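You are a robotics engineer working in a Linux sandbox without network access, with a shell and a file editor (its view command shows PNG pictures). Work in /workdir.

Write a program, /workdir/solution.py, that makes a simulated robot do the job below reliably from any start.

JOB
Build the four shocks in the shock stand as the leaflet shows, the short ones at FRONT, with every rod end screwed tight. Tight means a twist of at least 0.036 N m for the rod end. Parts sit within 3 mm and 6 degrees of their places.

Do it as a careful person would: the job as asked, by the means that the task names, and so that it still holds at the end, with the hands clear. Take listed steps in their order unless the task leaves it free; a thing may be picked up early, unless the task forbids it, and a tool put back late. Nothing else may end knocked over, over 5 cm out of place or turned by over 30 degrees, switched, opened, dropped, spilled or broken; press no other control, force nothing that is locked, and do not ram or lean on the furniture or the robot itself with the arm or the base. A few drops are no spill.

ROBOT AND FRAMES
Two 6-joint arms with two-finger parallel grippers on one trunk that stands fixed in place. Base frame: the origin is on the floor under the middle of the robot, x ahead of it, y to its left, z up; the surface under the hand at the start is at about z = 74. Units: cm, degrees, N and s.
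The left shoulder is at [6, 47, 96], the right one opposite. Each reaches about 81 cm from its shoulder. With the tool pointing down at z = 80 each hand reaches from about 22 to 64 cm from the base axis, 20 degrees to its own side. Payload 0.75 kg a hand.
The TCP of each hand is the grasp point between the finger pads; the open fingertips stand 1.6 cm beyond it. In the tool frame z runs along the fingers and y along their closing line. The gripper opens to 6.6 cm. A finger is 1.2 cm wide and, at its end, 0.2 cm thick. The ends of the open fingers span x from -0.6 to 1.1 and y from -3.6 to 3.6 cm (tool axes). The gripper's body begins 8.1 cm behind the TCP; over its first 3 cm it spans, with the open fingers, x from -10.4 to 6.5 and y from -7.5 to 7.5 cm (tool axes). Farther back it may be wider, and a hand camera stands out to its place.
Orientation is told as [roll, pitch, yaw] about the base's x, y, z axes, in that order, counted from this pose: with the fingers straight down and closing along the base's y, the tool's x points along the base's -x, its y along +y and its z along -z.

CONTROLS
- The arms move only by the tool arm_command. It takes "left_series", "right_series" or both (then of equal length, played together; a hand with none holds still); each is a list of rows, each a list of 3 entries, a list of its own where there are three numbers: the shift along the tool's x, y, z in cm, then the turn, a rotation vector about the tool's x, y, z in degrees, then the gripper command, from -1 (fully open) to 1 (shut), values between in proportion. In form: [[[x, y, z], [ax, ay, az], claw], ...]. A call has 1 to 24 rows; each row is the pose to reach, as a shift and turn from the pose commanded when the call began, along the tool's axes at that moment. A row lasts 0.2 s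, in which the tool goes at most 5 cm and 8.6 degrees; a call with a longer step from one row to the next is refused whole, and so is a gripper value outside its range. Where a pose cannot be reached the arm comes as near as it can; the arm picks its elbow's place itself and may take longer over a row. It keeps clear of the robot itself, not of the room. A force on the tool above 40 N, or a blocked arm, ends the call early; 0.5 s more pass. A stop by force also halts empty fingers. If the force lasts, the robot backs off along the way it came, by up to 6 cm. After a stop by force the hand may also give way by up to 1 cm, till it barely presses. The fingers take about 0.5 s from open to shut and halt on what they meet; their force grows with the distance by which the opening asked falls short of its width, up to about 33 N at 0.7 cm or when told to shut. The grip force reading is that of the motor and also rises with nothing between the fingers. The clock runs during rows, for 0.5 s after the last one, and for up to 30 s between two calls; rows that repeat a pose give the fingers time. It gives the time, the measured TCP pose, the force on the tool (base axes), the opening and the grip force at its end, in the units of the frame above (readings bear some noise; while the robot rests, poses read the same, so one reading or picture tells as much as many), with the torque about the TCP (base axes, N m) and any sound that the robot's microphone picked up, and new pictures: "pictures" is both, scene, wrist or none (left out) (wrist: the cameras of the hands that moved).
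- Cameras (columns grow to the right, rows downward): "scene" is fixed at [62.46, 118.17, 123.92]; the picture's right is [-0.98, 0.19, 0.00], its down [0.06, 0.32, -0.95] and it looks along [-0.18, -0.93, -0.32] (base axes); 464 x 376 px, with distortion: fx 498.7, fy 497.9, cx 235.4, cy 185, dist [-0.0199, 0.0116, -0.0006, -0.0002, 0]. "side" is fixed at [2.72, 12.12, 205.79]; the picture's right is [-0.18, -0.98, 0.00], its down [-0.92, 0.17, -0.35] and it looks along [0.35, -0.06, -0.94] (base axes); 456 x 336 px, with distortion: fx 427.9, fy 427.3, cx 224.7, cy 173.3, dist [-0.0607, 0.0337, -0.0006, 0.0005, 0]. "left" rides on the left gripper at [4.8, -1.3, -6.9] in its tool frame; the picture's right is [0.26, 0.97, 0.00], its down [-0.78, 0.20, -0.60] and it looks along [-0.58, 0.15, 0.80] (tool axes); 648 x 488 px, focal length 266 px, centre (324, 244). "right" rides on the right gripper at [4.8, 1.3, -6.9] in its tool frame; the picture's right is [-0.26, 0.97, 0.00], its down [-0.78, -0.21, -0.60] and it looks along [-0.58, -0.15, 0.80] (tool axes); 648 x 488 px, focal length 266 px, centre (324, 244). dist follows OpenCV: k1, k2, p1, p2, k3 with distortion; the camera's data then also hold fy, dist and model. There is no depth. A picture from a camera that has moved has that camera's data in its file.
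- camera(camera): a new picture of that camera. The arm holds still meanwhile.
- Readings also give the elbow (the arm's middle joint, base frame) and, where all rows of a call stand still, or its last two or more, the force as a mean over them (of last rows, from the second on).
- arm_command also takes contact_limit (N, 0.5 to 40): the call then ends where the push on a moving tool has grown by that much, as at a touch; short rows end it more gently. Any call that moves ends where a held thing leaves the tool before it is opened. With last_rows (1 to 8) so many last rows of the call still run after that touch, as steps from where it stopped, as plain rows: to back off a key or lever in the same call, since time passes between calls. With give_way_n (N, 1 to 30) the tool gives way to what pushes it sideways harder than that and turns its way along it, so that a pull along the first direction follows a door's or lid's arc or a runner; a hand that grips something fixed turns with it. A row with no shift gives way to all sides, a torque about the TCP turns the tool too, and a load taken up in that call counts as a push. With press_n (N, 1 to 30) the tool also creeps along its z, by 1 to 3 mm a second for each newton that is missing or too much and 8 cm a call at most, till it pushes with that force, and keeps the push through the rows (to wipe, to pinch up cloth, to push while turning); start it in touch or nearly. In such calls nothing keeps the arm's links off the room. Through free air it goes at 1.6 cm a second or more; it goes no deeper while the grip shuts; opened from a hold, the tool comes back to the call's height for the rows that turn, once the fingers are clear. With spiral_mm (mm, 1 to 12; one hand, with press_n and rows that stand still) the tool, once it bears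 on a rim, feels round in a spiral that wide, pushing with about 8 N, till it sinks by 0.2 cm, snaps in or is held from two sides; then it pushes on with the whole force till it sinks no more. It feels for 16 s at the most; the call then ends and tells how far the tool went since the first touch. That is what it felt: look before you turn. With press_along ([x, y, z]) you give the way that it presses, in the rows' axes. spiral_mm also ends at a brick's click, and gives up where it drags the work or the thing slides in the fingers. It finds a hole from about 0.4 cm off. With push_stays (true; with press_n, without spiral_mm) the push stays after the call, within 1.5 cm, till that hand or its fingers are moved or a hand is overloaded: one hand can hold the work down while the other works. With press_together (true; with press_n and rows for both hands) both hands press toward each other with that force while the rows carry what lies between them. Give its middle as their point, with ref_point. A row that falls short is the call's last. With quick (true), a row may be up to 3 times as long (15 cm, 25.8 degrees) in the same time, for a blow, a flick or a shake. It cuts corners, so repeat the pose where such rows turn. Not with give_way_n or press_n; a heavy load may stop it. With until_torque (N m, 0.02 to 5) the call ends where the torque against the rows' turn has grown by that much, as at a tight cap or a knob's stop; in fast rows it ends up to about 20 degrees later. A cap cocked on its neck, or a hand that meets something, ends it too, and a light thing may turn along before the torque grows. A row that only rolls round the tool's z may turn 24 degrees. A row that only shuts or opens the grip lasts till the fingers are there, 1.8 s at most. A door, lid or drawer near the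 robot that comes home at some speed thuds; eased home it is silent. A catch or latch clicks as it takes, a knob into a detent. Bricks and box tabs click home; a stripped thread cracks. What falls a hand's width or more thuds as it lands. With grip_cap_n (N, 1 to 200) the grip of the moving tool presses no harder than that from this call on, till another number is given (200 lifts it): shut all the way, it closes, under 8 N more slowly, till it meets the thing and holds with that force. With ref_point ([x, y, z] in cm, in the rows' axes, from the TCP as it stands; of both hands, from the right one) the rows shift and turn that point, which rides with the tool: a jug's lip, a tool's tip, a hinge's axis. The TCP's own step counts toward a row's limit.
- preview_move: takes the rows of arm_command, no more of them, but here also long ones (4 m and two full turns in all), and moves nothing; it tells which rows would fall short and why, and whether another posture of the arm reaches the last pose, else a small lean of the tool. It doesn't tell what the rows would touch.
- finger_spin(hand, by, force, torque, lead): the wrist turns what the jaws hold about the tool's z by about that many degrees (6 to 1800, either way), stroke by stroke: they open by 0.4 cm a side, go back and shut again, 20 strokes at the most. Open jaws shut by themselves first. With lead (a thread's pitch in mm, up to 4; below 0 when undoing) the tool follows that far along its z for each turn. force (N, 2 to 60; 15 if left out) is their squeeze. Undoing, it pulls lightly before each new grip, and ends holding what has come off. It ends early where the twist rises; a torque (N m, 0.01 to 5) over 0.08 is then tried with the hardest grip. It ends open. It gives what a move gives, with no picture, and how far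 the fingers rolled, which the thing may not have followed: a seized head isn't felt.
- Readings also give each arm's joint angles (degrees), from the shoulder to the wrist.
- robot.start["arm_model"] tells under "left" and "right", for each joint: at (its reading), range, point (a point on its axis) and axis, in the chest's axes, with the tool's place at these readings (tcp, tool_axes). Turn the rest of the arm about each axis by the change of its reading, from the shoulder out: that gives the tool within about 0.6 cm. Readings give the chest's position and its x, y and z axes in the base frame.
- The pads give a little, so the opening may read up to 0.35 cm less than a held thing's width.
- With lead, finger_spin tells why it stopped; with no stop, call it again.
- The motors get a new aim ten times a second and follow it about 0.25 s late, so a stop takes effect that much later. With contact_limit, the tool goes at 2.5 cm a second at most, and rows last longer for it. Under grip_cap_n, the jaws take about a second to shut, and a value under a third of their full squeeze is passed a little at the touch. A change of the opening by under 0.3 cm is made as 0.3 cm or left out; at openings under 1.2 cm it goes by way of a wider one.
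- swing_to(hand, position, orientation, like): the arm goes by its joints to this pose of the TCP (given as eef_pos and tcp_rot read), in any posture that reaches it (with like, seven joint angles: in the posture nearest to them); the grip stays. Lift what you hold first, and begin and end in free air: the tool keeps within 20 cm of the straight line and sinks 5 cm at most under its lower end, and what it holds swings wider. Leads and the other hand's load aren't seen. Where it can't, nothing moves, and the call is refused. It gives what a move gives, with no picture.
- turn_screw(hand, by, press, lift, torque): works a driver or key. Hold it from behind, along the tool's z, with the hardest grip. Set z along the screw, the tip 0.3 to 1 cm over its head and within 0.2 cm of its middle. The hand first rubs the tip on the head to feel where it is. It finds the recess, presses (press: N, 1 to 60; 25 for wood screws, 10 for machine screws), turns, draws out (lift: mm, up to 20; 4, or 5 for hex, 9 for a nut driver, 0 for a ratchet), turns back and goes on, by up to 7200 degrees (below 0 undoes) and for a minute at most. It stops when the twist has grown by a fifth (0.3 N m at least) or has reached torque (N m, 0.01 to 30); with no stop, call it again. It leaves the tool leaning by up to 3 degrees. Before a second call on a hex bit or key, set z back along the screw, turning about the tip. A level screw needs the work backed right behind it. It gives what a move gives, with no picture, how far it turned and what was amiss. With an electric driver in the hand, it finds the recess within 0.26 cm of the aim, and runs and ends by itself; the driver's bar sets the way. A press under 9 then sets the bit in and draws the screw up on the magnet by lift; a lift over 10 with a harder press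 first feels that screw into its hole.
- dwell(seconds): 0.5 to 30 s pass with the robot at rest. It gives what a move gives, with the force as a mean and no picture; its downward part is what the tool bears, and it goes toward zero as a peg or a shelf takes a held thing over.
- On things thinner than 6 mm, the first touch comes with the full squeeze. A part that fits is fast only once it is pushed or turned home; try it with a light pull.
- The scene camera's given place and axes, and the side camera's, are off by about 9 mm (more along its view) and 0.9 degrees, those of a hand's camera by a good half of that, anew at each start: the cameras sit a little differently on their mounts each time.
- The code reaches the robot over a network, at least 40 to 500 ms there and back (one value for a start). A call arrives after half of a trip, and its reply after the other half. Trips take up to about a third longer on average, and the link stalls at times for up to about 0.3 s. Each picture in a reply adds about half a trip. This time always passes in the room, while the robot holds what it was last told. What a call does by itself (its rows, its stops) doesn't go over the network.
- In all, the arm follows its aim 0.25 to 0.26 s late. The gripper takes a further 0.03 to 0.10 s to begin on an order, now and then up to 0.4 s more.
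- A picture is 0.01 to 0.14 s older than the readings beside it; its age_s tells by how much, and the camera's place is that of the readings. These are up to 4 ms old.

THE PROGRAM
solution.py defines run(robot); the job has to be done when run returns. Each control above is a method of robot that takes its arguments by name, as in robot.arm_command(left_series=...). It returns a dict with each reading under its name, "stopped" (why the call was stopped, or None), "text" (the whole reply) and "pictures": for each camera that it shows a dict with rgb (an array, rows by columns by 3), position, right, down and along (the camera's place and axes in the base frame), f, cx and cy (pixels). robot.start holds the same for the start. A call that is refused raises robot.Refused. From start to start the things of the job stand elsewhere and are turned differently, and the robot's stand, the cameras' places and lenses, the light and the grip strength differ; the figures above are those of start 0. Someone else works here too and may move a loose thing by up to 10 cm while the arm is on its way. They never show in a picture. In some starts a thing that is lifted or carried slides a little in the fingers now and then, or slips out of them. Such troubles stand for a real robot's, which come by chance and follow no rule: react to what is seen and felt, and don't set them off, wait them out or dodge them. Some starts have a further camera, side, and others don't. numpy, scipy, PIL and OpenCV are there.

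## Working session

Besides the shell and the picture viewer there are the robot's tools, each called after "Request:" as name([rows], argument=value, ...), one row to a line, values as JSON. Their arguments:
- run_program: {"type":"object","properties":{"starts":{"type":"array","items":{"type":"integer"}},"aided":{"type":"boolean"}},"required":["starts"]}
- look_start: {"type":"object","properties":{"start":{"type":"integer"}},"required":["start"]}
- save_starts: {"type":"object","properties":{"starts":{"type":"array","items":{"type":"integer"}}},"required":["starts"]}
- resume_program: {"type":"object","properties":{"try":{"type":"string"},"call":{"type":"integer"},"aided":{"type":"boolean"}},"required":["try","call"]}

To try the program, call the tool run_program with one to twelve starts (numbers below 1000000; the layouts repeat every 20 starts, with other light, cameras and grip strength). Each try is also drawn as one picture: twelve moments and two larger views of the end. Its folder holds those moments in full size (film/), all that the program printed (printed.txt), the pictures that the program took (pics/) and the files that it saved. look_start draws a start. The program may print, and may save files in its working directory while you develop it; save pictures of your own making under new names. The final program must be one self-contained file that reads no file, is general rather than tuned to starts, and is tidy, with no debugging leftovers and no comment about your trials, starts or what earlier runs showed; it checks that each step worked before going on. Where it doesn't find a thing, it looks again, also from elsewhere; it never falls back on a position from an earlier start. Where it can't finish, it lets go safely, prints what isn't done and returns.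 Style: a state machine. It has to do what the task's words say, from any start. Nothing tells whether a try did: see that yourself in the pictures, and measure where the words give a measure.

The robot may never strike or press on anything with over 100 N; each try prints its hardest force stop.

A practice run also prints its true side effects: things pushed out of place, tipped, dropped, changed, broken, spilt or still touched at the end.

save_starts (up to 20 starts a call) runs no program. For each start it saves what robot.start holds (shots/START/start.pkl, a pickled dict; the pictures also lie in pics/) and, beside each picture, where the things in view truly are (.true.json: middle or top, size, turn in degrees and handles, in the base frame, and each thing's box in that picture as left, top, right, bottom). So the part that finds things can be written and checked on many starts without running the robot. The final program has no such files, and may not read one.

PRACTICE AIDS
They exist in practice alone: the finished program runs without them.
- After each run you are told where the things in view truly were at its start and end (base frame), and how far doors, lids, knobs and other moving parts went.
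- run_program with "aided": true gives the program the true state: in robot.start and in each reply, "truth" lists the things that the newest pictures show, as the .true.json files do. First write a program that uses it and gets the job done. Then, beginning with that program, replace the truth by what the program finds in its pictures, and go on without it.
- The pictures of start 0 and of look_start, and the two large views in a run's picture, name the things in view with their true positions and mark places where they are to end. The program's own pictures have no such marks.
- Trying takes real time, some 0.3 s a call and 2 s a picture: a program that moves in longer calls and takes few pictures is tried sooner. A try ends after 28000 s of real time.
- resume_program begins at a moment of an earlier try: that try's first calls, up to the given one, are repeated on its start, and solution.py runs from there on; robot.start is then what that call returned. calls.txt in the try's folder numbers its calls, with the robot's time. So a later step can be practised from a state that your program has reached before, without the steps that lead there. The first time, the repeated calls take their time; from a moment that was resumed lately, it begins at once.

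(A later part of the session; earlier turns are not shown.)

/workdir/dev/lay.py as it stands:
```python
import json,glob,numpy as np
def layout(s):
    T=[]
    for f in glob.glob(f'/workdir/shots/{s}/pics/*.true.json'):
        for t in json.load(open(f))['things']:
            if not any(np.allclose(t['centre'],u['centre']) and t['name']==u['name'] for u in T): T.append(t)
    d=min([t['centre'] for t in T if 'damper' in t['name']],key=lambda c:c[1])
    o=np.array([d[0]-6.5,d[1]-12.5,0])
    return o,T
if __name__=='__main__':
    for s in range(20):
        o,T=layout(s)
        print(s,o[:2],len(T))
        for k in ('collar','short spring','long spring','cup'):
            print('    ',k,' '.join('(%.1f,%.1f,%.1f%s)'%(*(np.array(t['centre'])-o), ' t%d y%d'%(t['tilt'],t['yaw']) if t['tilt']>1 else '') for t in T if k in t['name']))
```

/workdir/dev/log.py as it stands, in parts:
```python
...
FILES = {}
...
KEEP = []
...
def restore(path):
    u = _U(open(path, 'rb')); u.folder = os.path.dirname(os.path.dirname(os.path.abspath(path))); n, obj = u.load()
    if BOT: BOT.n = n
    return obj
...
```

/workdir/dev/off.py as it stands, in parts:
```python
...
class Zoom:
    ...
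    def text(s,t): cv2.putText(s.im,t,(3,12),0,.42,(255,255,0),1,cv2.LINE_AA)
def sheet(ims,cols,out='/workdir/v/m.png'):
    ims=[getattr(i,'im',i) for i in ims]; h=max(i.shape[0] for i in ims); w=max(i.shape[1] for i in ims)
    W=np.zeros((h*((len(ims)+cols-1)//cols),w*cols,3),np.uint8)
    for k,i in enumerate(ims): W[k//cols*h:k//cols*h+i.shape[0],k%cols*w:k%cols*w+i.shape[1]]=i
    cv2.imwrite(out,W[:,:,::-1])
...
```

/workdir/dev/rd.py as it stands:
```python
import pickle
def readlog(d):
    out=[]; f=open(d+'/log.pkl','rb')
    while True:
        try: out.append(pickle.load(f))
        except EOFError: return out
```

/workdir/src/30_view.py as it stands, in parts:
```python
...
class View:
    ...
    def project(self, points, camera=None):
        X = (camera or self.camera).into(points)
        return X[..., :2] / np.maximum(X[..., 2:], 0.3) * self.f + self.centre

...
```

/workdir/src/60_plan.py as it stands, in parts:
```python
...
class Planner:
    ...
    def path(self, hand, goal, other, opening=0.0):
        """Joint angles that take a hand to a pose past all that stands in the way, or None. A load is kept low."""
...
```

Request:
run_program(starts=[96,98,88,89], aided=true)

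```text
start 96: the program ran to its end; ended at 405 s after 193 calls; force stops 0; side effects: none; picture: runs/023_start96/film.png
truly, at the start (base frame, cm): short damper middle [51.5, 11.2, 80.4], turned -90.0 degrees; spring collar middle [29.5, 27.1, 74.4], turned -164.0 degrees; short spring middle [57.4, -8.9, 77.0], turned 116.0 degrees; spring cup middle [29.5, 3.6, 75.3], turned 85.0 degrees; short damper middle [51.5, 22.2, 80.4], turned -65.0 degrees; spring collar middle [29.5, 15.8, 75.3], turned 2.0 degrees; short spring middle [40.5, -28.1, 77.9], turned -151.0 degrees; spring cup middle [33.5, -3.9, 75.3], turned -90.0 degrees; long damper middle [51.5, 5.7, 81.2], turned -110.0 degrees; spring collar middle [33.5, 9.6, 75.3], turned -90.0 degrees; long spring middle [53.0, -45.1, 77.8], turned 143.0 degrees; spring cup middle [31.0, -12.2, 75.3], turned -14.0 degrees; long damper middle [51.5, 16.7, 81.2], turned -80.0 degrees; spring collar middle [41.0, 21.2, 75.3], turned -90.0 degrees; long spring middle [46.3, -45.7, 77.8], turned 160.0 degrees; spring cup middle [39.0, -21.7, 75.3], turned -59.0 degrees
truly, at the end (base frame, cm): short damper middle [45.0, 0.3, 81.2], turned 92.0 degrees; spring collar middle [29.5, 27.1, 74.4], turned -164.0 degrees; short spring middle [57.4, -8.9, 77.0], turned 116.0 degrees; spring cup middle [29.5, 3.6, 75.3], turned 85.0 degrees; short damper middle [45.0, -4.4, 81.2], turned -86.0 degrees; spring collar middle [29.5, 15.8, 75.3], turned 2.0 degrees; short spring middle [40.5, -28.1, 77.9], turned -151.0 degrees; spring cup middle [33.5, -3.9, 75.3], turned -90.0 degrees; long damper middle [45.0, -9.2, 82.0], turned -90.0 degrees; spring collar middle [33.5, 9.6, 75.3], turned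 -90.0 degrees; long spring middle [53.0, -45.1, 77.8], turned 143.0 degrees; spring cup middle [31.0, -12.2, 75.3], turned -14.0 degrees; long damper middle [45.0, -14.0, 82.0], turned -85.0 degrees; spring collar middle [41.0, 21.2, 75.3], turned -90.0 degrees; long spring middle [46.3, -45.7, 77.8], turned 160.0 degrees; spring cup middle [39.0, -21.7, 75.3], turned -59.0 degrees
In place: the short damper of shock 2
Setback: injected drop
Setback: a short damper slipped from the fingers
In place: the long damper of shock 3
In place: the long damper of shock 4
In place: the short damper of shock 1
Not done: the collar of shock 1 is not in place; the collar of shock 2 is not in place; th

start 98: the program ran to its end; ended at 415 s after 197 calls; force stops 0; side effects: none; picture: runs/023_start98/film.png
truly, at the start (base frame, cm): short damper middle [51.5, 11.2, 80.4], turned -90.0 degrees; spring collar middle [29.3, 22.0, 75.3], turned 165.0 degrees; short spring middle [52.3, -7.9, 77.9], turned -22.0 degrees; spring cup middle [39.4, -21.9, 75.3], turned -90.0 degrees; short damper middle [51.5, 22.2, 80.4], turned -65.0 degrees; spring collar middle [33.5, 15.4, 75.3], turned -90.0 degrees; short spring middle [30.3, -2.9, 77.9], turned -160.0 degrees; spring cup middle [29.1, -8.1, 75.3], turned 106.0 degrees; long damper middle [51.5, 5.7, 81.2], turned -110.0 degrees; spring collar middle [32.2, 4.9, 75.3], turned 78.0 degrees; long spring middle [55.0, -44.3, 77.8], turned 18.0 degrees; spring cup middle [29.5, -30.1, 75.3], turned 49.0 degrees; long damper middle [51.5, 16.7, 81.2], turned -80.0 degrees; spring collar middle [41.0, 21.2, 75.3], turned -90.0 degrees; long spring middle [48.0, -44.1, 77.8], turned -48.0 degrees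; spring cup middle [38.1, -30.3, 75.3], turned 38.0 degrees
truly, at the end (base frame, cm): short damper middle [45.0, 0.3, 81.2], turned -91.0 degrees; spring collar middle [29.3, 22.0, 75.3], turned 165.0 degrees; short spring middle [52.3, -7.9, 77.9], turned -22.0 degrees; spring cup middle [39.4, -21.9, 75.3], turned -90.0 degrees; short damper middle [45.1, -4.4, 81.2], turned -90.0 degrees; spring collar middle [33.5, 15.4, 75.3], turned -90.0 degrees; short spring middle [30.3, -2.9, 77.9], turned -160.0 degrees; spring cup middle [29.1, -8.1, 75.3], turned 106.0 degrees; long damper middle [45.0, -9.2, 82.0], turned -93.0 degrees; spring collar middle [34.2, 10.7, 75.3], turned 81.0 degrees; long spring middle [55.0, -44.3, 77.8], turned 18.0 degrees; spring cup middle [29.5, -30.1, 75.3], turned 49.0 degrees; long damper middle [45.0, -14.0, 82.0], turned -83.0 degrees; spring collar middle [41.0, 21.2, 75.3], turned -90.0 degrees; long spring middle [48.0, -44.1, 77.8], turned -48.0 degrees; spring cup middle [38.1, -30.3, 75.3], turned 38.0 degrees
In place: the short damper of shock 2
Setback: injected drop
Setback: a short damper slipped from the fingers
In place: the long damper of shock 3
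In place: the long damper of shock 4
Setback: a short damper cannot be taken as planned
In place: the short damper of shock 1
Not done: the collar of shock 1 is not in place; the collar of shock 2 is not in place; th

start 88: the program ran to its end; ended at 840 s after 311 calls; force stops 0; side effects: none; picture: runs/023_start88/film.png
truly, at the start (base frame, cm): short damper middle [56.5, -3.8, 80.4], turned -90.0 degrees; spring collar middle [38.5, 6.2, 75.3], turned -90.0 degrees; short spring middle [57.7, -29.2, 77.9], turned -41.0 degrees; spring cup middle [34.8, -13.6, 75.3], turned -22.0 degrees; short damper middle [56.5, 7.2, 80.4], turned -65.0 degrees; spring collar middle [38.5, 0.4, 75.3], turned -90.0 degrees; short spring middle [40.7, -35.3, 77.9], turned 9.0 degrees; spring cup middle [38.5, -18.9, 75.3], turned -90.0 degrees; long damper middle [56.5, -9.3, 81.2], turned -110.0 degrees; spring collar middle [38.5, -5.4, 75.3], turned -90.0 degrees; long spring middle [54.3, -55.3, 77.8], turned 54.0 degrees; spring cup middle [34.6, -31.4, 75.3], turned 28.0 degrees; long damper middle [56.5, 1.7, 81.2], turned -80.0 degrees; spring collar middle [44.4, 17.5, 74.4], turned -47.0 degrees; long spring middle [48.3, -60.7, 77.8], turned 135.0 degrees; spring cup middle [43.5, -43.8, 75.3], turned -67.0 degrees
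truly, at the end (base frame, cm): short damper middle [50.0, -19.4, 81.2], turned -90.0 degrees; spring collar middle [38.5, 6.2, 75.3], turned -90.0 degrees; short spring middle [57.7, -29.2, 77.9], turned -41.0 degrees; spring cup middle [34.8, -13.6, 75.3], turned -22.0 degrees; short damper middle [50.0, -14.6, 81.2], turned -87.0 degrees; spring collar middle [38.5, 0.4, 75.3], turned -90.0 degrees; short spring middle [40.7, -35.3, 77.9], turned 9.0 degrees; spring cup middle [38.5, -18.9, 75.3], turned -90.0 degrees; long damper middle [58.8, -24.7, 75.9], turned -164.0 degrees; spring collar middle [38.5, -5.4, 75.3], turned -90.0 degrees; long spring middle [54.3, -55.3, 77.8], turned 54.0 degrees; spring cup middle [34.6, -31.4, 75.3], turned 28.0 degrees; long damper middle [50.0, -24.2, 82.0], turned -92.0 degrees; spring collar middle [44.4, 17.5, 74.4], turned -47.0 degrees; long spring middle [48.3, -60.7, 77.8], turned 135.0 degrees; spring cup middle [43.5, -43.8, 75.3], turned -67.0 degrees
In place: the short damper of shock 2
Setback: injected drop
Setback: a long damper slipped from the fingers
In place: the long damper of shock 3
In place: the short damper of shock 1
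Setback: a long damper is not where it was
Setback: the fingers missed a long damper
Not done: the long damper of shock 4 is not in place; the collar of shock 1 is not in plac

start 89: the program ran to its end; ended at 521 s after 229 calls; force stops 0; side effects: none; picture: runs/023_start89/film.png
truly, at the start (base frame, cm): short damper middle [51.5, 11.2, 80.4], turned -90.0 degrees; spring collar middle [33.5, 21.2, 75.3], turned -90.0 degrees; short spring middle [52.4, -18.4, 77.9], turned -89.0 degrees; spring cup middle [37.2, -15.1, 75.3], turned -107.0 degrees; short damper middle [51.5, 22.2, 80.4], turned -65.0 degrees; spring collar middle [33.5, 15.4, 75.3], turned -90.0 degrees; short spring middle [37.1, -28.5, 77.9], turned 156.0 degrees; spring cup middle [44.6, -28.0, 75.3], turned 172.0 degrees; long damper middle [51.5, 5.7, 81.2], turned -110.0 degrees; spring collar middle [33.5, 9.6, 75.3], turned -90.0 degrees; long spring middle [46.3, -44.3, 77.8], turned 96.0 degrees; spring cup middle [29.2, -9.2, 75.3], turned -159.0 degrees; long damper middle [51.5, 16.7, 81.2], turned -80.0 degrees; spring collar middle [29.4, 26.2, 74.9], turned -1.0 degrees; long spring middle [58.9, -33.4, 77.8], turned -135.0 degrees; spring cup middle [29.4, -15.5, 75.3], turned 111.0 degrees
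truly, at the end (base frame, cm): short damper middle [45.0, 0.4, 81.2], turned -87.0 degrees; spring collar middle [33.5, 21.3, 75.3], turned -91.0 degrees; short spring middle [52.4, -18.4, 77.9], turned -89.0 degrees; spring cup middle [37.2, -15.1, 75.3], turned -107.0 degrees; short damper middle [45.0, -4.5, 81.2], turned -90.0 degrees; spring collar middle [32.5, 18.6, 75.3], turned -94.0 degrees; short spring middle [37.1, -28.5, 77.9], turned 156.0 degrees; spring cup middle [44.6, -28.0, 75.3], turned 172.0 degrees; long damper middle [45.0, -9.2, 82.0], turned -91.0 degrees; spring collar middle [28.1, -2.4, 75.0], turned -82.0 degrees; long spring middle [46.3, -44.3, 77.8], turned 96.0 degrees; spring cup middle [29.2, -9.2, 75.3], turned -159.0 degrees; long damper middle [45.0, -14.0, 82.0], turned -94.0 degrees; spring collar middle [29.4, 26.2, 74.9], turned -1.0 degrees; long spring middle [58.9, -33.4, 77.8], turned -135.0 degrees; spring cup middle [29.4, -15.5, 75.3], turned 111.0 degrees
In place: the short damper of shock 1
Setback: injected drop
Setback: a short damper slipped from the fingers
In place: the long damper of shock 3
In place: the long damper of shock 4
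Setback: a short damper is not where it was
In place: the short damper of shock 2
Not done: the collar of shock 1 is not in place; the collar of shock 2 is not in place; th
```

```bash
cd /workdir; grep -E "DROP|SETBACK|ROUTE|examine|loose|CHECK|load |== put" runs/023_start88/log.txt | cut -c1-250 | sed -n 6,60p
```

```text
[72 169]    examine True long damper [ 6.52 12.5  81.23] yaw 90 tilt 0.3 [0.77 0.91] ['long damper [ 6.5 12.5 81.2] y-110.0 t0']
[77 180] DROP long damper at [ 5.3   2.84 80.7 ]
[79 182] SETBACK injected drop
[79 182] SETBACK a long damper slipped from the fingers
[82 187]    loose ['rod end [-15.61 -10.8   74.6 ] t90 y-156 s0.5'] TRUE []
[82 187] ROUTE left short damper [ 6.54 29.11 80.43] -> [0.  7.2] the short damper of shock 1 cost 8.1 lean 55 cpu 3.9
[84 198]    examine True short damper [ 6.52 29.08 80.44] yaw 90 tilt 0.1 [0.47 0.82] ['short damper [ 6.5 29.  80.4] y-65.0 t0']
[97 232]    load True mid [ 0.18  7.55 84.65] yaw 114 tilt 0.5 slid [ 0.06  0.05 -0.19] agree [0.43 0.81 0.79 0.75] ['short damper [ 0.1  7.4 84.7] y-65.0 t0']
[97 232] == put_aside
[100 238]    load True mid [ 6.48 18.14 83.12] yaw 152 tilt 0.6 slid [ 0.18  0.01 -0.17] agree [0.43 0.92 0.8  0.92] ['short damper [ 6.5 18.1 83. ] y-26.0 t1']
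[110 251] CHECK short damper [0.05 0.1  0.01] tilt 0.3 sup 0.84 tries 0 ['short damper [ 6.5 18.1 80.4] y-26.0 t0']
[110 251] ROUTE right long damper [ 6.5  23.53 81.22] -> [ 0.  -2.4] the long damper of shock 3 cost 6.9 lean 35 cpu 2.8
[114 268]    examine True long damper [ 6.5  23.54 81.25] yaw 90 tilt 0.1 [0.63 0.94] ['long damper [ 6.5 23.5 81.2] y-80.0 t0']
[126 296]    load True mid [-0.25 -2.43 85.42] yaw 64 tilt 0.1 slid [-0.35  0.12 -0.27] agree [0.67 0.95 0.77 0.83] ['long damper [-0.3 -2.4 85.4] y-117.0 t0']
[129 299]    load True mid [-0.14 -2.36 85.18] yaw 90 tilt 0.2 slid [-0.5   0.04 -0.18] agree [0.66 0.73 0.75 0.9 ] ['long damper [-0.2 -2.4 85.1] y-91.0 t0']
[139 313] CHECK long damper [-0.04  0.01  0.16] tilt 0.1 sup 0.78 tries 0 ['long damper [ 0.  -2.4 82. ] y-92.0 t0']
[139 313] ROUTE right short damper [ 6.55 18.13 80.43] -> [0.  7.2] the short damper of shock 1 cost 4.7 lean 30 cpu 0.4
[143 326]    examine True short damper [ 6.48 18.03 80.43] yaw 156 tilt 0.8 [0.77 0.83] ['short damper [ 6.5 18.1 80.4] y-26.0 t0']
[152 347]    load True mid [ 0.12  7.4  84.73] yaw 133 tilt 0.7 slid [-0.12  0.14  0.05] agree [0.72 0.92 0.79 0.68] ['short damper [ 0.1  7.4 84.7] y-49.0 t1']
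[156 354]    load True mid [-0.17  7.07 84.43] yaw 90 tilt 0.2 slid [-0.06  0.18  0.05] agree [0.72 0.81 0.8  0.74] ['short damper [-0.2  7.1 84.4] y-92.0 t0']
[163 363] CHECK short damper [ 0.   -0.05  0.11] tilt 0.1 sup 0.78 tries 0 ['short damper [ 0.   7.2 81.2] y-87.0 t0']
[165 368]    loose ['rod end [-15.61 -10.8   74.6 ] t90 y-156 s0.5'] TRUE []
[167 374]    loose ['rod end [-15.61 -10.8   74.6 ] t90 y-156 s0.5'] TRUE []
[170 383]    loose ['rod end [-15.61 -10.8   74.6 ] t90 y-156 s0.5'] TRUE []
[172 388]    loose ['rod end [-15.61 -10.8   74.6 ] t90 y-156 s0.5'] TRUE []
[174 395]    loose ['rod end [-15.61 -10.8   74.6 ] t90 y-156 s0.5'] TRUE []
[177 404]    loose ['rod end [-15.61 -10.8   74.6 ] t90 y-156 s0.5'] TRUE []
[179 412]    loose ['rod end [-15.61 -10.8   74.6 ] t90 y-156 s0.5'] TRUE []
[181 419]    loose ['rod end [-15.61 -10.8   74.6 ] t90 y-156 s0.5'] TRUE []
[183 425]    loose ['rod end [-15.61 -10.8   74.6 ] t90 y-156 s0.5'] TRUE []
[185 431]    loose ['rod end [-15.61 -10.8   74.6 ] t90 y-156 s0.5'] TRUE []
[187 438]    loose ['rod end [-15.61 -10.8   74.6 ] t90 y-156 s0.5'] TRUE []
[190 446]    loose ['rod end [-15.61 -10.8   74.6 ] t90 y-156 s0.5'] TRUE []
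[192 453]    loose ['rod end [-15.61 -10.8   74.6 ] t90 y-156 s0.5'] TRUE []
[195 462]    loose ['rod end [-15.61 -10.8   74.6 ] t90 y-156 s0.5'] TRUE []
[197 468]    loose ['rod end [-15.61 -10.8   74.6 ] t90 y-156 s0.5'] TRUE []
[199 474]    loose ['rod end [-15.61 -10.8   74.6 ] t90 y-156 s0.5'] TRUE []
[201 480]    loose ['rod end [-15.61 -10.8   74.6 ] t90 y-156 s0.5'] TRUE []
[203 486]    loose ['rod end [-15.61 -10.8   74.6 ] t90 y-156 s0.5'] TRUE []
[205 491]    loose ['rod end [-15.61 -10.8   74.6 ] t90 y-156 s0.5'] TRUE []
[207 497]    loose ['rod end [-15.61 -10.8   74.6 ] t90 y-156 s0.5'] TRUE []
[209 503]    loose ['rod end [-15.61 -10.8   74.6 ] t90 y-156 s0.5'] TRUE []
[212 512]    loose ['rod end [-15.61 -10.8   74.6 ] t90 y-156 s0.5'] TRUE []
[214 517]    loose ['rod end [-15.61 -10.8   74.6 ] t90 y-156 s0.5'] TRUE []
[216 523]    loose ['rod end [-15.61 -10.8   74.6 ] t90 y-156 s0.5', 'long spring [ 8.85  0.97 75.28] t90 y153 s0.4'] TRUE []
[218 531]    loose ['rod end [-15.61 -10.8   74.6 ] t90 y-156 s0.5'] TRUE []
[220 536]    loose ['rod end [-15.61 -10.8   74.6 ] t90 y-156 s0.5', 'long damper [ 5.84  3.47 77.41] t89 y-142 s0.4'] TRUE []
[220 536] ROUTE right long damper [ 5.84  3.47 77.41] -> [ 6.5 12.5] None cost 27.2 lean 80 cpu 1.4
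[223 549] SETBACK a long damper is not where it was
[226 558]    loose ['rod end [-15.61 -10.8   74.6 ] t90 y-156 s0.5'] TRUE ['long damper [ 6.3  1.2 80.6] y-152.0 t18']
[230 574]    loose ['rod end [-15.61 -10.8   74.6 ] t90 y-156 s0.5'] TRUE ['long damper [ 8.6 -2.9 76. ] y-145.0 t92']
[232 580]    loose ['rod end [-15.61 -10.8   74.6 ] t90 y-156 s0.5'] TRUE ['long damper [ 8.6 -2.9 76. ] y-145.0 t92']
[235 589]    loose ['rod end [-15.61 -10.8   74.6 ] t90 y-156 s0.5'] TRUE ['long damper [ 8.6 -2.9 76. ] y-145.0 t92']
[237 597]    loose ['rod end [-15.61 -10.8   74.6 ] t90 y-156 s0.5'] TRUE ['long damper [ 8.6 -2.9 76. ] y-145.0 t92']
[239 603]    loose ['rod end [-15.61 -10.8   74.6 ] t90 y-156 s0.5'] TRUE ['long damper [ 8.6 -2.9 76. ] y-145.0 t92']
```

View /workdir/runs/023_start88/film.png

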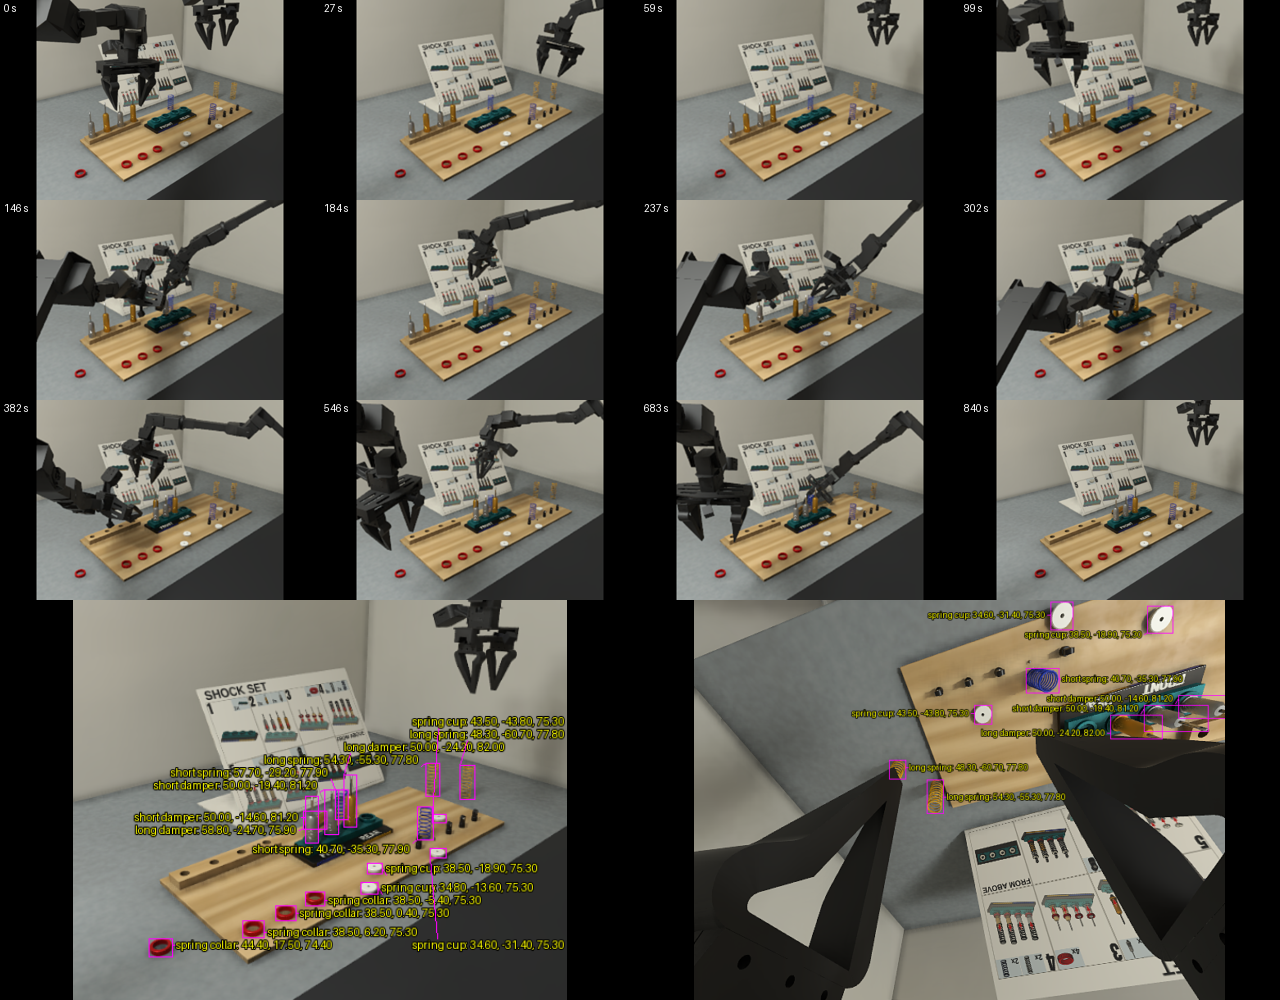

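```bash
cd /workdir && grep -E "DROP|SETBACK|ROUTE|examine|loose|CHECK|load |== put" runs/023_start88/log.txt | sed "s/'rod end \[-15.61 -10.8   74.6 \] t90 y-156 s0.5'//" | cut -c1-200 | sed -n '61,100p'; grep -E "DROP|SETBACK|ROUTE|examine|loose" runs/023_start{96,98,89}/log.txt | grep -v "yaw 90 tilt 0" | cut -c10-220; cat dev/t_fall5.py
```

```text
[241 609]    loose [] TRUE ['long damper [ 8.6 -2.9 76. ] y-145.0 t92']
[243 615]    loose ['rod end [-15.74 -10.65  74.6 ] t90 y-155 s0.5'] TRUE ['long damper [ 8.6 -2.9 76. ] y-145.0 t92']
[245 622]    loose ['rod end [-15.74 -10.65  74.6 ] t90 y-155 s0.5'] TRUE ['long damper [ 8.6 -2.9 76. ] y-145.0 t92']
[247 628]    loose ['rod end [-15.74 -10.65  74.6 ] t90 y-155 s0.5'] TRUE ['long damper [ 8.6 -2.9 76. ] y-145.0 t92']
[249 634]    loose ['rod end [-15.74 -10.65  74.6 ] t90 y-155 s0.5'] TRUE ['long damper [ 8.6 -2.9 76. ] y-145.0 t92']
[251 640]    loose ['rod end [-15.74 -10.65  74.6 ] t90 y-155 s0.5'] TRUE ['long damper [ 8.6 -2.9 76. ] y-145.0 t92']
[254 649]    loose ['rod end [-15.74 -10.65  74.6 ] t90 y-155 s0.5'] TRUE ['long damper [ 8.6 -2.9 76. ] y-145.0 t92']
[256 656]    loose ['rod end [-15.74 -10.65  74.6 ] t90 y-155 s0.5'] TRUE ['long damper [ 8.6 -2.9 76. ] y-145.0 t92']
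[258 663]    loose ['rod end [-15.74 -10.65  74.6 ] t90 y-155 s0.5', 'long damper [ 8.56 -2.93 76.02] t91 y-56 s0.7'] TRUE ['long damper [ 8.6 -2.9 76. ] y-145.0 t92']
[258 663] ROUTE right long damper [ 8.56 -2.93 76.02] -> [ 6.5 12.5] None cost 16.0 lean 65 cpu 2.8
[261 676]    examine True long damper [ 8.63 -2.99 76.06] yaw 91 tilt 93.4 [0.61 0.52] ['long damper [ 8.6 -2.9 76. ] y-145.0 t92']
[264 683] SETBACK the fingers missed a long damper
[268 692]    loose ['rod end [-15.74 -10.65  74.6 ] t90 y-155 s0.5'] TRUE ['long damper [ 8.8 -2.9 75.9] y-164.0 t92']
[270 697]    loose ['rod end [-15.74 -10.65  74.6 ] t90 y-155 s0.5', 'long damper [ 8.74 -2.87 76.14] t93 y-75 s0.6'] TRUE ['long damper [ 8.8 -2.9 75.9] y-164.0 t92']
[273 707]    loose ['rod end [-15.74 -10.65  74.6 ] t90 y-155 s0.5', 'long damper [ 8.73 -2.87 76.14] t91 y-76 s0.7'] TRUE ['long damper [ 8.8 -2.9 75.9] y-164.0 t92']
[275 714]    loose ['rod end [-15.74 -10.65  74.6 ] t90 y-155 s0.5', 'long damper [ 8.76 -2.88 76.09] t91 y-76 s0.9'] TRUE ['long damper [ 8.8 -2.9 75.9] y-164.0 t92']
[277 720]    loose ['rod end [-15.74 -10.65  74.6 ] t90 y-155 s0.5', 'long damper [ 8.76 -2.86 76.05] t90 y-76 s1.1'] TRUE ['long damper [ 8.8 -2.9 75.9] y-164.0 t92']
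[279 727]    loose ['rod end [-15.74 -10.65  74.6 ] t90 y-155 s0.5', 'long damper [ 8.77 -2.87 76.05] t90 y-76 s1.2'] TRUE ['long damper [ 8.8 -2.9 75.9] y-164.0 t92']
[281 734]    loose ['rod end [-15.74 -10.65  74.6 ] t90 y-155 s0.5', 'long damper [ 8.77 -2.87 76.06] t90 y-76 s1.2'] TRUE ['long damper [ 8.8 -2.9 75.9] y-164.0 t92']
[285 748]    loose ['rod end [-15.74 -10.65  74.6 ] t90 y-155 s0.5', 'long damper [ 8.77 -2.87 76.06] t90 y-76 s1.2'] TRUE ['long damper [ 8.8 -2.9 75.9] y-164.0 t92']
[287 755]    loose ['rod end [-15.74 -10.65  74.6 ] t90 y-155 s0.5', 'long damper [ 8.79 -2.86 75.96] t91 y-76 s1.4'] TRUE ['long damper [ 8.8 -2.9 75.9] y-164.0 t92']
[289 762]    loose ['rod end [-15.74 -10.65  74.6 ] t90 y-155 s0.5', 'long damper [ 8.79 -2.86 75.96] t91 y-76 s1.5'] TRUE ['long damper [ 8.8 -2.9 75.9] y-164.0 t92']
[291 769]    loose ['rod end [-15.74 -10.65  74.6 ] t90 y-155 s0.5', 'long damper [ 8.79 -2.86 75.97] t91 y-76 s1.5'] TRUE ['long damper [ 8.8 -2.9 75.9] y-164.0 t92']
[293 777]    loose ['rod end [-15.74 -10.65  74.6 ] t90 y-155 s0.5', 'long damper [ 8.79 -2.86 75.97] t91 y-76 s1.5'] TRUE ['long damper [ 8.8 -2.9 75.9] y-164.0 t92']
[295 783]    loose ['rod end [-15.74 -10.65  74.6 ] t90 y-155 s0.5', 'long damper [ 8.79 -2.86 75.97] t91 y-76 s1.5'] TRUE ['long damper [ 8.8 -2.9 75.9] y-164.0 t92']
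[297 792]    loose ['rod end [-15.74 -10.65  74.6 ] t90 y-155 s0.5', 'long damper [ 8.8  -2.86 75.95] t92 y-75 s1.9'] TRUE ['long damper [ 8.8 -2.9 75.9] y-164.0 t92']
[300 801]    loose ['rod end [-15.74 -10.65  74.6 ] t90 y-155 s0.5', 'long damper [ 8.8  -2.86 75.95] t92 y-75 s1.9'] TRUE ['long damper [ 8.8 -2.9 75.9] y-164.0 t92']
[302 807]    loose ['rod end [-15.74 -10.65  74.6 ] t90 y-155 s0.5', 'long damper [ 8.8  -2.86 75.95] t92 y-75 s1.9'] TRUE ['long damper [ 8.8 -2.9 75.9] y-164.0 t92']
[304 814]    loose ['rod end [-15.74 -10.65  74.6 ] t90 y-155 s0.5', 'long damper [ 8.8  -2.86 75.95] t92 y-75 s1.9'] TRUE ['long damper [ 8.8 -2.9 75.9] y-164.0 t92']
[307 823]    loose ['rod end [-15.74 -10.65  74.6 ] t90 y-155 s0.5', 'long damper [ 8.8  -2.86 75.95] t92 y-75 s1.9'] TRUE ['long damper [ 8.8 -2.9 75.9] y-164.0 t92']
[309 830]    loose ['rod end [-15.74 -10.65  74.6 ] t90 y-155 s0.5', 'long damper [ 8.8  -2.86 75.95] t92 y-75 s1.9'] TRUE ['long damper [ 8.8 -2.9 75.9] y-164.0 t92']
[309 830]    loose ['rod end [-15.74 -10.65  74.6 ] t90 y-155 s0.5', 'long damper [ 8.8  -2.86 75.95] t92 y-75 s1.9'] TRUE ['long damper [ 8.8 -2.9 75.9] y-164.0 t92']
start96/log.txt:[47 98] ROUTE left short damper [ 6.5  29.03 80.43] -> [0.  2.4] the short damper of shock 2 cost 1.7 lean 30 cpu 3.2
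start96/log.txt:[72 150] ROUTE left short damper [ 6.53 18.   80.44] -> [0.  7.2] the short damper of shock 1 cost 1.8 lean 20 cpu 2.1
start96/log.txt:[81 170] DROP short damper at [-7.   16.73 81.96]
start96/log.txt:[83 172] SETBACK injected drop
start96/log.txt:[83 172] SETBACK a short damper slipped from the fingers
start96/log.txt:[86 176]    loose [] TRUE []
start96/log.txt:[86 176] ROUTE left long damper [ 6.5  12.49 81.22] -> [ 0.  -2.4] the long damper of shock 3 cost 1.9 lean 45 cpu 1.4
start96/log.txt:[116 233] ROUTE left long damper [ 6.52 23.52 81.21] -> [ 0.  -7.2] the long damper of shock 4 cost 6.6 lean 50 cpu 0.7
start96/log.txt:[143 292]    loose ['short damper [-6.96 11.   75.97] t91 y-89 s0.5'] TRUE ['short damper [-7.  11.1 76. ] y91.0 t93']
start96/log.txt:[143 292] ROUTE right short damper [-6.96 11.   75.97] -> [ 6.5 18. ] None cost 16.6 lean 60 cpu 2.2
start96/log.txt:[147 309]    examine True short damper [-6.99 11.   76.01] yaw 61 tilt 93.7 [1.   0.84] ['short damper [-7.  11.1 76. ] y91.0 t93']
start96/log.txt:[166 350] ROUTE left short damper [ 6.43 17.98 80.48] -> [0.  7.2] the short damper of shock 1 cost 2.3 lean 20 cpu 0.3
start96/log.txt:[170 362]    examine True short damper [ 6.45 18.   80.48] yaw 37 tilt 0.2 [1.   0.79] ['short damper [ 6.5 18.  80.4] y38.0 t0']
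start98/log.txt:[47 99] ROUTE left short damper [ 6.53 29.   80.43] -> [0.  2.4] the short damper of shock 2 cost 1.7 lean 30 cpu 3.2
start98/log.txt:[75 156] ROUTE left short damper [ 6.51 17.99 80.44] -> [0.  7.2] the short damper of shock 1 cost 1.8 lean 20 cpu 2.2
start98/log.txt:[84 176] DROP short damper at [-6.81 15.26 82.02]
start98/log.txt:[86 179] SETBACK injected drop
start98/log.txt:[86 179] SETBACK a short damper slipped from the fingers
start98/log.txt:[89 183]    loose [] TRUE []
start98/log.txt:[89 183] ROUTE left long damper [ 6.49 12.49 81.21] -> [ 0.  -2.4] the long damper of shock 3 cost 2.2 lean 40 cpu 1.4
start98/log.txt:[111 227] ROUTE left long damper [ 6.51 23.5  81.2 ] -> [ 0.  -7.2] the long damper of shock 4 cost 6.2 lean 50 cpu 0.7
start98/log.txt:[140 288]    loose ['short damper [-6.9   9.85 77.47] t91 y-88 s0.4'] TRUE ['short damper [-6.5  9.6 76. ] y92.0 t93']
start98/log.txt:[140 288] ROUTE right short damper [-6.9   9.85 77.47] -> [ 6.5 18. ] None cost 15.6 lean 60 cpu 1.9
start98/log.txt:[144 305]    examine True short damper [-6.56  9.52 76.05] yaw 47 tilt 93.0 [1.   0.86] ['short damper [-6.5  9.6 76. ] y92.0 t93']
start98/log.txt:[144 305] SETBACK a short damper cannot be taken as planned
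start98/log.txt:[144 305] ROUTE left short damper [-6.56  9.52 76.05] -> [ 6.5 29. ] None cost 19.9 lean 85 cpu 2.3
start98/log.txt:[148 320]    examine True short damper [-6.55  9.53 76.05] yaw 63 tilt 93.9 [1.   0.77] ['short damper [-6.5  9.6 76. ] y92.0 t93']
start98/log.txt:[165 352] ROUTE left short damper [ 6.49 29.04 80.52] -> [0.  7.2] the short damper of shock 1 cost 1.4 lean 20 cpu 0.1
start98/log.txt:[169 367]    examine True short damper [ 6.38 29.04 80.52] yaw -90 tilt 0.8 [1.   0.84] ['short damper [ 6.4 29.  80.4] y-87.0 t0']
start89/log.txt:[49 110] ROUTE left short damper [ 6.51 17.99 80.44] -> [0.  7.2] the short damper of shock 1 cost 1.8 lean 20 cpu 4.0
start89/log.txt:[51 124]    examine True short damper [ 6.52 17.99 80.44] yaw 90 tilt 1.0 [0.76 0.72] ['short damper [ 6.5 18.  80.4] y-90.0 t0']
start89/log.txt:[76 169] ROUTE left short damper [ 6.48 29.   80.44] -> [0.  2.4] the short damper of shock 2 cost 1.8 lean 30 cpu 2.7
start89/log.txt:[88 203] DROP short damper at [-5.11 21.06 82.34]
start89/log.txt:[90 205] SETBACK injected drop
start89/log.txt:[90 205] SETBACK a short damper slipped from the fingers
start89/log.txt:[93 210]    loose ['collar [-15.61  33.05  75.06] t25 y89 s2.5', 'collar [-16.92   4.21  74.84] t26 y-177 s0.8'] TRUE ['short damper [-11.7  23.2  75.9] y96.0 t93', 'spring collar [-16.9   4.4  7
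start89/log.txt:[93 210] ROUTE left long damper [ 6.5  12.49 81.22] -> [ 0.  -2.4] the long damper of shock 3 cost 2.6 lean 45 cpu 1.9
start89/log.txt:[113 253] ROUTE left long damper [ 6.49 23.5  81.21] -> [ 6.5 12.5] None cost 9.1 lean 20 cpu 4.1
start89/log.txt:[136 298] ROUTE right long damper [ 6.57 12.4  81.29] -> [ 0.  -7.2] the long damper of shock 4 cost 5.4 lean 35 cpu 0.5
start89/log.txt:[140 312]    examine True long damper [ 6.56 12.38 81.29] yaw 71 tilt 0.3 [0.69 0.92] ['long damper [ 6.6 12.4 81.2] y-100.0 t0']
start89/log.txt:[169 368]    loose ['collar [-15.61  33.05  75.06] t25 y89 s2.5', 'collar [-16.92   4.21  74.84] t26 y-177 s0.8'] TRUE ['short damper [-11.7  23.2  75.9] y96.0 t93', 'spring collar [-16.9   4.4  
start89/log.txt:[171 374]    loose ['collar [-15.61  33.05  75.06] t25 y89 s2.5', 'collar [-16.92   4.21  74.84] t26 y-177 s0.8', 'short damper [-11.7   22.73  75.84] t92 y-170 s0.8'] TRUE ['short damper [-11.7 
start89/log.txt:[171 374] ROUTE left short damper [-11.7   22.73  75.84] -> [ 6.5 12.5] None cost 13.2 lean -70 cpu 4.2
start89/log.txt:[174 388]    examine False short damper [-11.71  22.75  75.74] yaw 59 tilt 92.9 [0.82 0.38] ['short damper [-11.7  23.2  75.9] y96.0 t93']
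start89/log.txt:[174 388] SETBACK a short damper is not where it was
start89/log.txt:[176 394]    loose ['collar [-16.92   4.21  74.84] t26 y-177 s0.8', 'collar [-15.61  33.08  74.96] t24 y89 s3.3', 'short damper [-11.75  23.24  76.01] t92 y-169 s1.0'] TRUE ['short damper [-11.7 
start89/log.txt:[176 394] ROUTE left short damper [-11.75  23.24  76.01] -> [ 6.5 12.5] None cost 13.2 lean -65 cpu 4.3
start89/log.txt:[178 405]    examine True short damper [-11.75  23.24  75.99] yaw 23 tilt 92.1 [0.91 0.73] ['short damper [-11.7  23.2  75.9] y96.0 t93']
start89/log.txt:[199 448] ROUTE left short damper [ 6.5  12.42 80.39] -> [0.  2.4] the short damper of shock 2 cost 2.7 lean 30 cpu 0.2
start89/log.txt:[204 467]    examine True short damper [ 6.55 12.28 80.39] yaw -137 tilt 0.7 [0.78 0.66] ['short damper [ 6.5 12.4 80.4] y-129.0 t0']
exec(open('/workdir/dev/off.py').read()); exec(open('/workdir/dev/fall_set.py').read())
C=fall_cases(); last=None; part=int(sys.argv[1]); runs=sorted({c[0] for c in C}); ims=[]; CACHE='/workdir/v/fg%d.pkl'%part
cache=pickle.load(open(CACHE,'rb')) if os.path.exists(CACHE) else {}
_fg=fallen_guesses
def fallen_guesses(kind,view,known):
    key=(view.key,kind.name)
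    if key not in cache: cache[key]=[(g.pose.p,g.pose.R) for g in _fg(kind,view,known)]
    return [Part(kind,Pose(*g),FALLEN) for g in cache[key]]
for d,n,v,w,parts in C:
    if runs.index(d)%2!=part: continue
    sig=(d,[tuple(np.round(p.middle())) for p in parts]); v.key=(d,n)
    if sig!=last:
        views=[]; fallen=[]; last=sig; k=0
        print('\n'+d,n,[(p.kind.name[0],p.middle().round(1).tolist(),round(p.tilt())) for p in parts],end=': ')
    k+=1
    if k>14: continue
    views.append(v); w.views=views; w.loose=[p for p in w.loose if not (p.kind in DAMPERS and p.tilt()>30)]
    for kind in DAMPERS:
        need=sum(p.kind is kind for p in parts); have=sum(p.kind is kind for p in w.loose)
        w.mounted+=[Part(kind,Pose([0,0,0],np.eye(3)))]*max(0,2-need-have)
        for p in [p for p in w.loose if p.kind is kind][2-need:]: w.loose.remove(p)
    w.loose+=fallen
    for kind in DAMPERS: w.search_fallen(v,kind)
    fallen=[p for p in w.loose if p.spread is FALLEN]; t=''
    for f in fallen:
        e=min(max(norm(f.pose.out_of(z*UP)-p.pose.out_of(z*UP)) for z in (1,9)) for p in parts if p.kind is f.kind)
        t+=('+' if e<.7 else '~' if e<2 else 'X')+'%.1f'%f.support
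        if e>.7 and f.in_picture(v): z=draw(v,f,w.cover(f),64,1.1); cv2.putText(z.im,'%s %d e%.1f'%(d[-2:],n,e),(3,135),0,.4,(255,255,0),1); ims.append(z)
    print('%d'%sum(p.visible for p in parts)+t,end=' ')
pickle.dump(cache,open(CACHE,'wb')); sheet(ims[:50],10,'/workdir/v/m%d.png'%part)
```

```bash
cd /workdir && grep -A16 "^\[258 663\] ROUTE" runs/023_start88/log.txt | cut -c1-220; cat > /tmp/t.py <<'E'
exec(open('/workdir/dev/off.py').read())
d='/workdir/runs/023_start88'; ims=[]
fs=sorted(glob.glob(d+'/ck/*searched*'))
for f in fs:
    n=int(os.path.basename(f)[:4])
    if n not in (82,165,167,170,216,220,226,230,232,235,258,268): continue
    KEEP.clear(); FILES.clear()
    job,O=restore(f); v=job.world.views[-1]
    c=np.clip(np.rint(v.project(np.array([6.5,1,77.]))).astype(int),110,v.size-110)
    z=Zoom(np.clip(v.rgb*v.gain,0,255),(c[0]-110,c[1]-110,c[0]+110,c[1]+110),1.3,.7); z.text(str(n)); ims.append(z)
sheet(ims,4)
E
python3 /tmp/t.py
```

```text
[258 663] ROUTE right long damper [ 8.56 -2.93 76.02] -> [ 6.5 12.5] None cost 16.0 lean 65 cpu 2.8
[258 663] == approach
[260 676]    move r 29 to [ 11.34 -10.31  83.03] miss [-0.01 -0.02  0.06] dq [-0.06 -0.06  0.05  0.13  0.08  0.03] F [1.2, -0.1, 0.2] T [-0.06, 0.03, 0.04] op 2.05 0.0 
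[261 676]    look r True 56 0.56 [ 0.01  0.   -0.01  0.   -0.01  0.  ]
[261 676]    examine True long damper [ 8.63 -2.99 76.06] yaw 91 tilt 93.4 [0.61 0.52] ['long damper [ 8.6 -2.9 76. ] y-145.0 t92']
[261 676] == pick
[262 680]    move r 6 to [11.79 -8.25 77.1 ] miss [0.06 0.03 0.16] dq [-0.02 -0.09 -0.05  0.19  0.12  0.21] F [-2.6, -0.9, 0.6] T [0.03, -0.02, 0.1] op 2.05 0.0 
[262 680]    settled r [0.06 0.03 0.16] [ 0.28  0.07 -0.19]
[263 682]    move r 1 to [11.78 -8.26 76.2 ] miss [ 0.08 -0.01  0.03] dq [-0.03  0.13 -0.38 -0.31  0.19  0.8 ] F [-2.9, -1.1, 0.3] T [0.03, -0.01, 0.03] op 2.05 0.1 
[263 682]    settled r [ 0.07 -0.01  0.03] [ 0.28  0.18 -0.41]
[264 683]    opening r 0.0 -> 0.0 15.2 
[264 683] SETBACK the fingers missed a long damper
[265 684]    opening r 2.0 -> 1.98 0.0 
[266 686]    move r 4 to [11.87 -8.2  80.35] miss [ 0.12  0.02 -0.13] dq [ 0.    0.4  -0.51 -0.11  0.1   0.31] F [7.1, 0.7, -2.9] T [0.0, 0.06, 0.09] op 2.01 0.1 
[266 686] == choose
[266 686] == search
[267 692]    move r 20 to [ 4.78  2.91 92.71] miss [ 0.13 -0.01  0.04] dq [-0.07  0.02 -0.09 -0.03 -0.2  -0.18] F [1.8, 1.9, -0.2] T [0.01, -0.03, 0.07] op 6.57 0.1 
```

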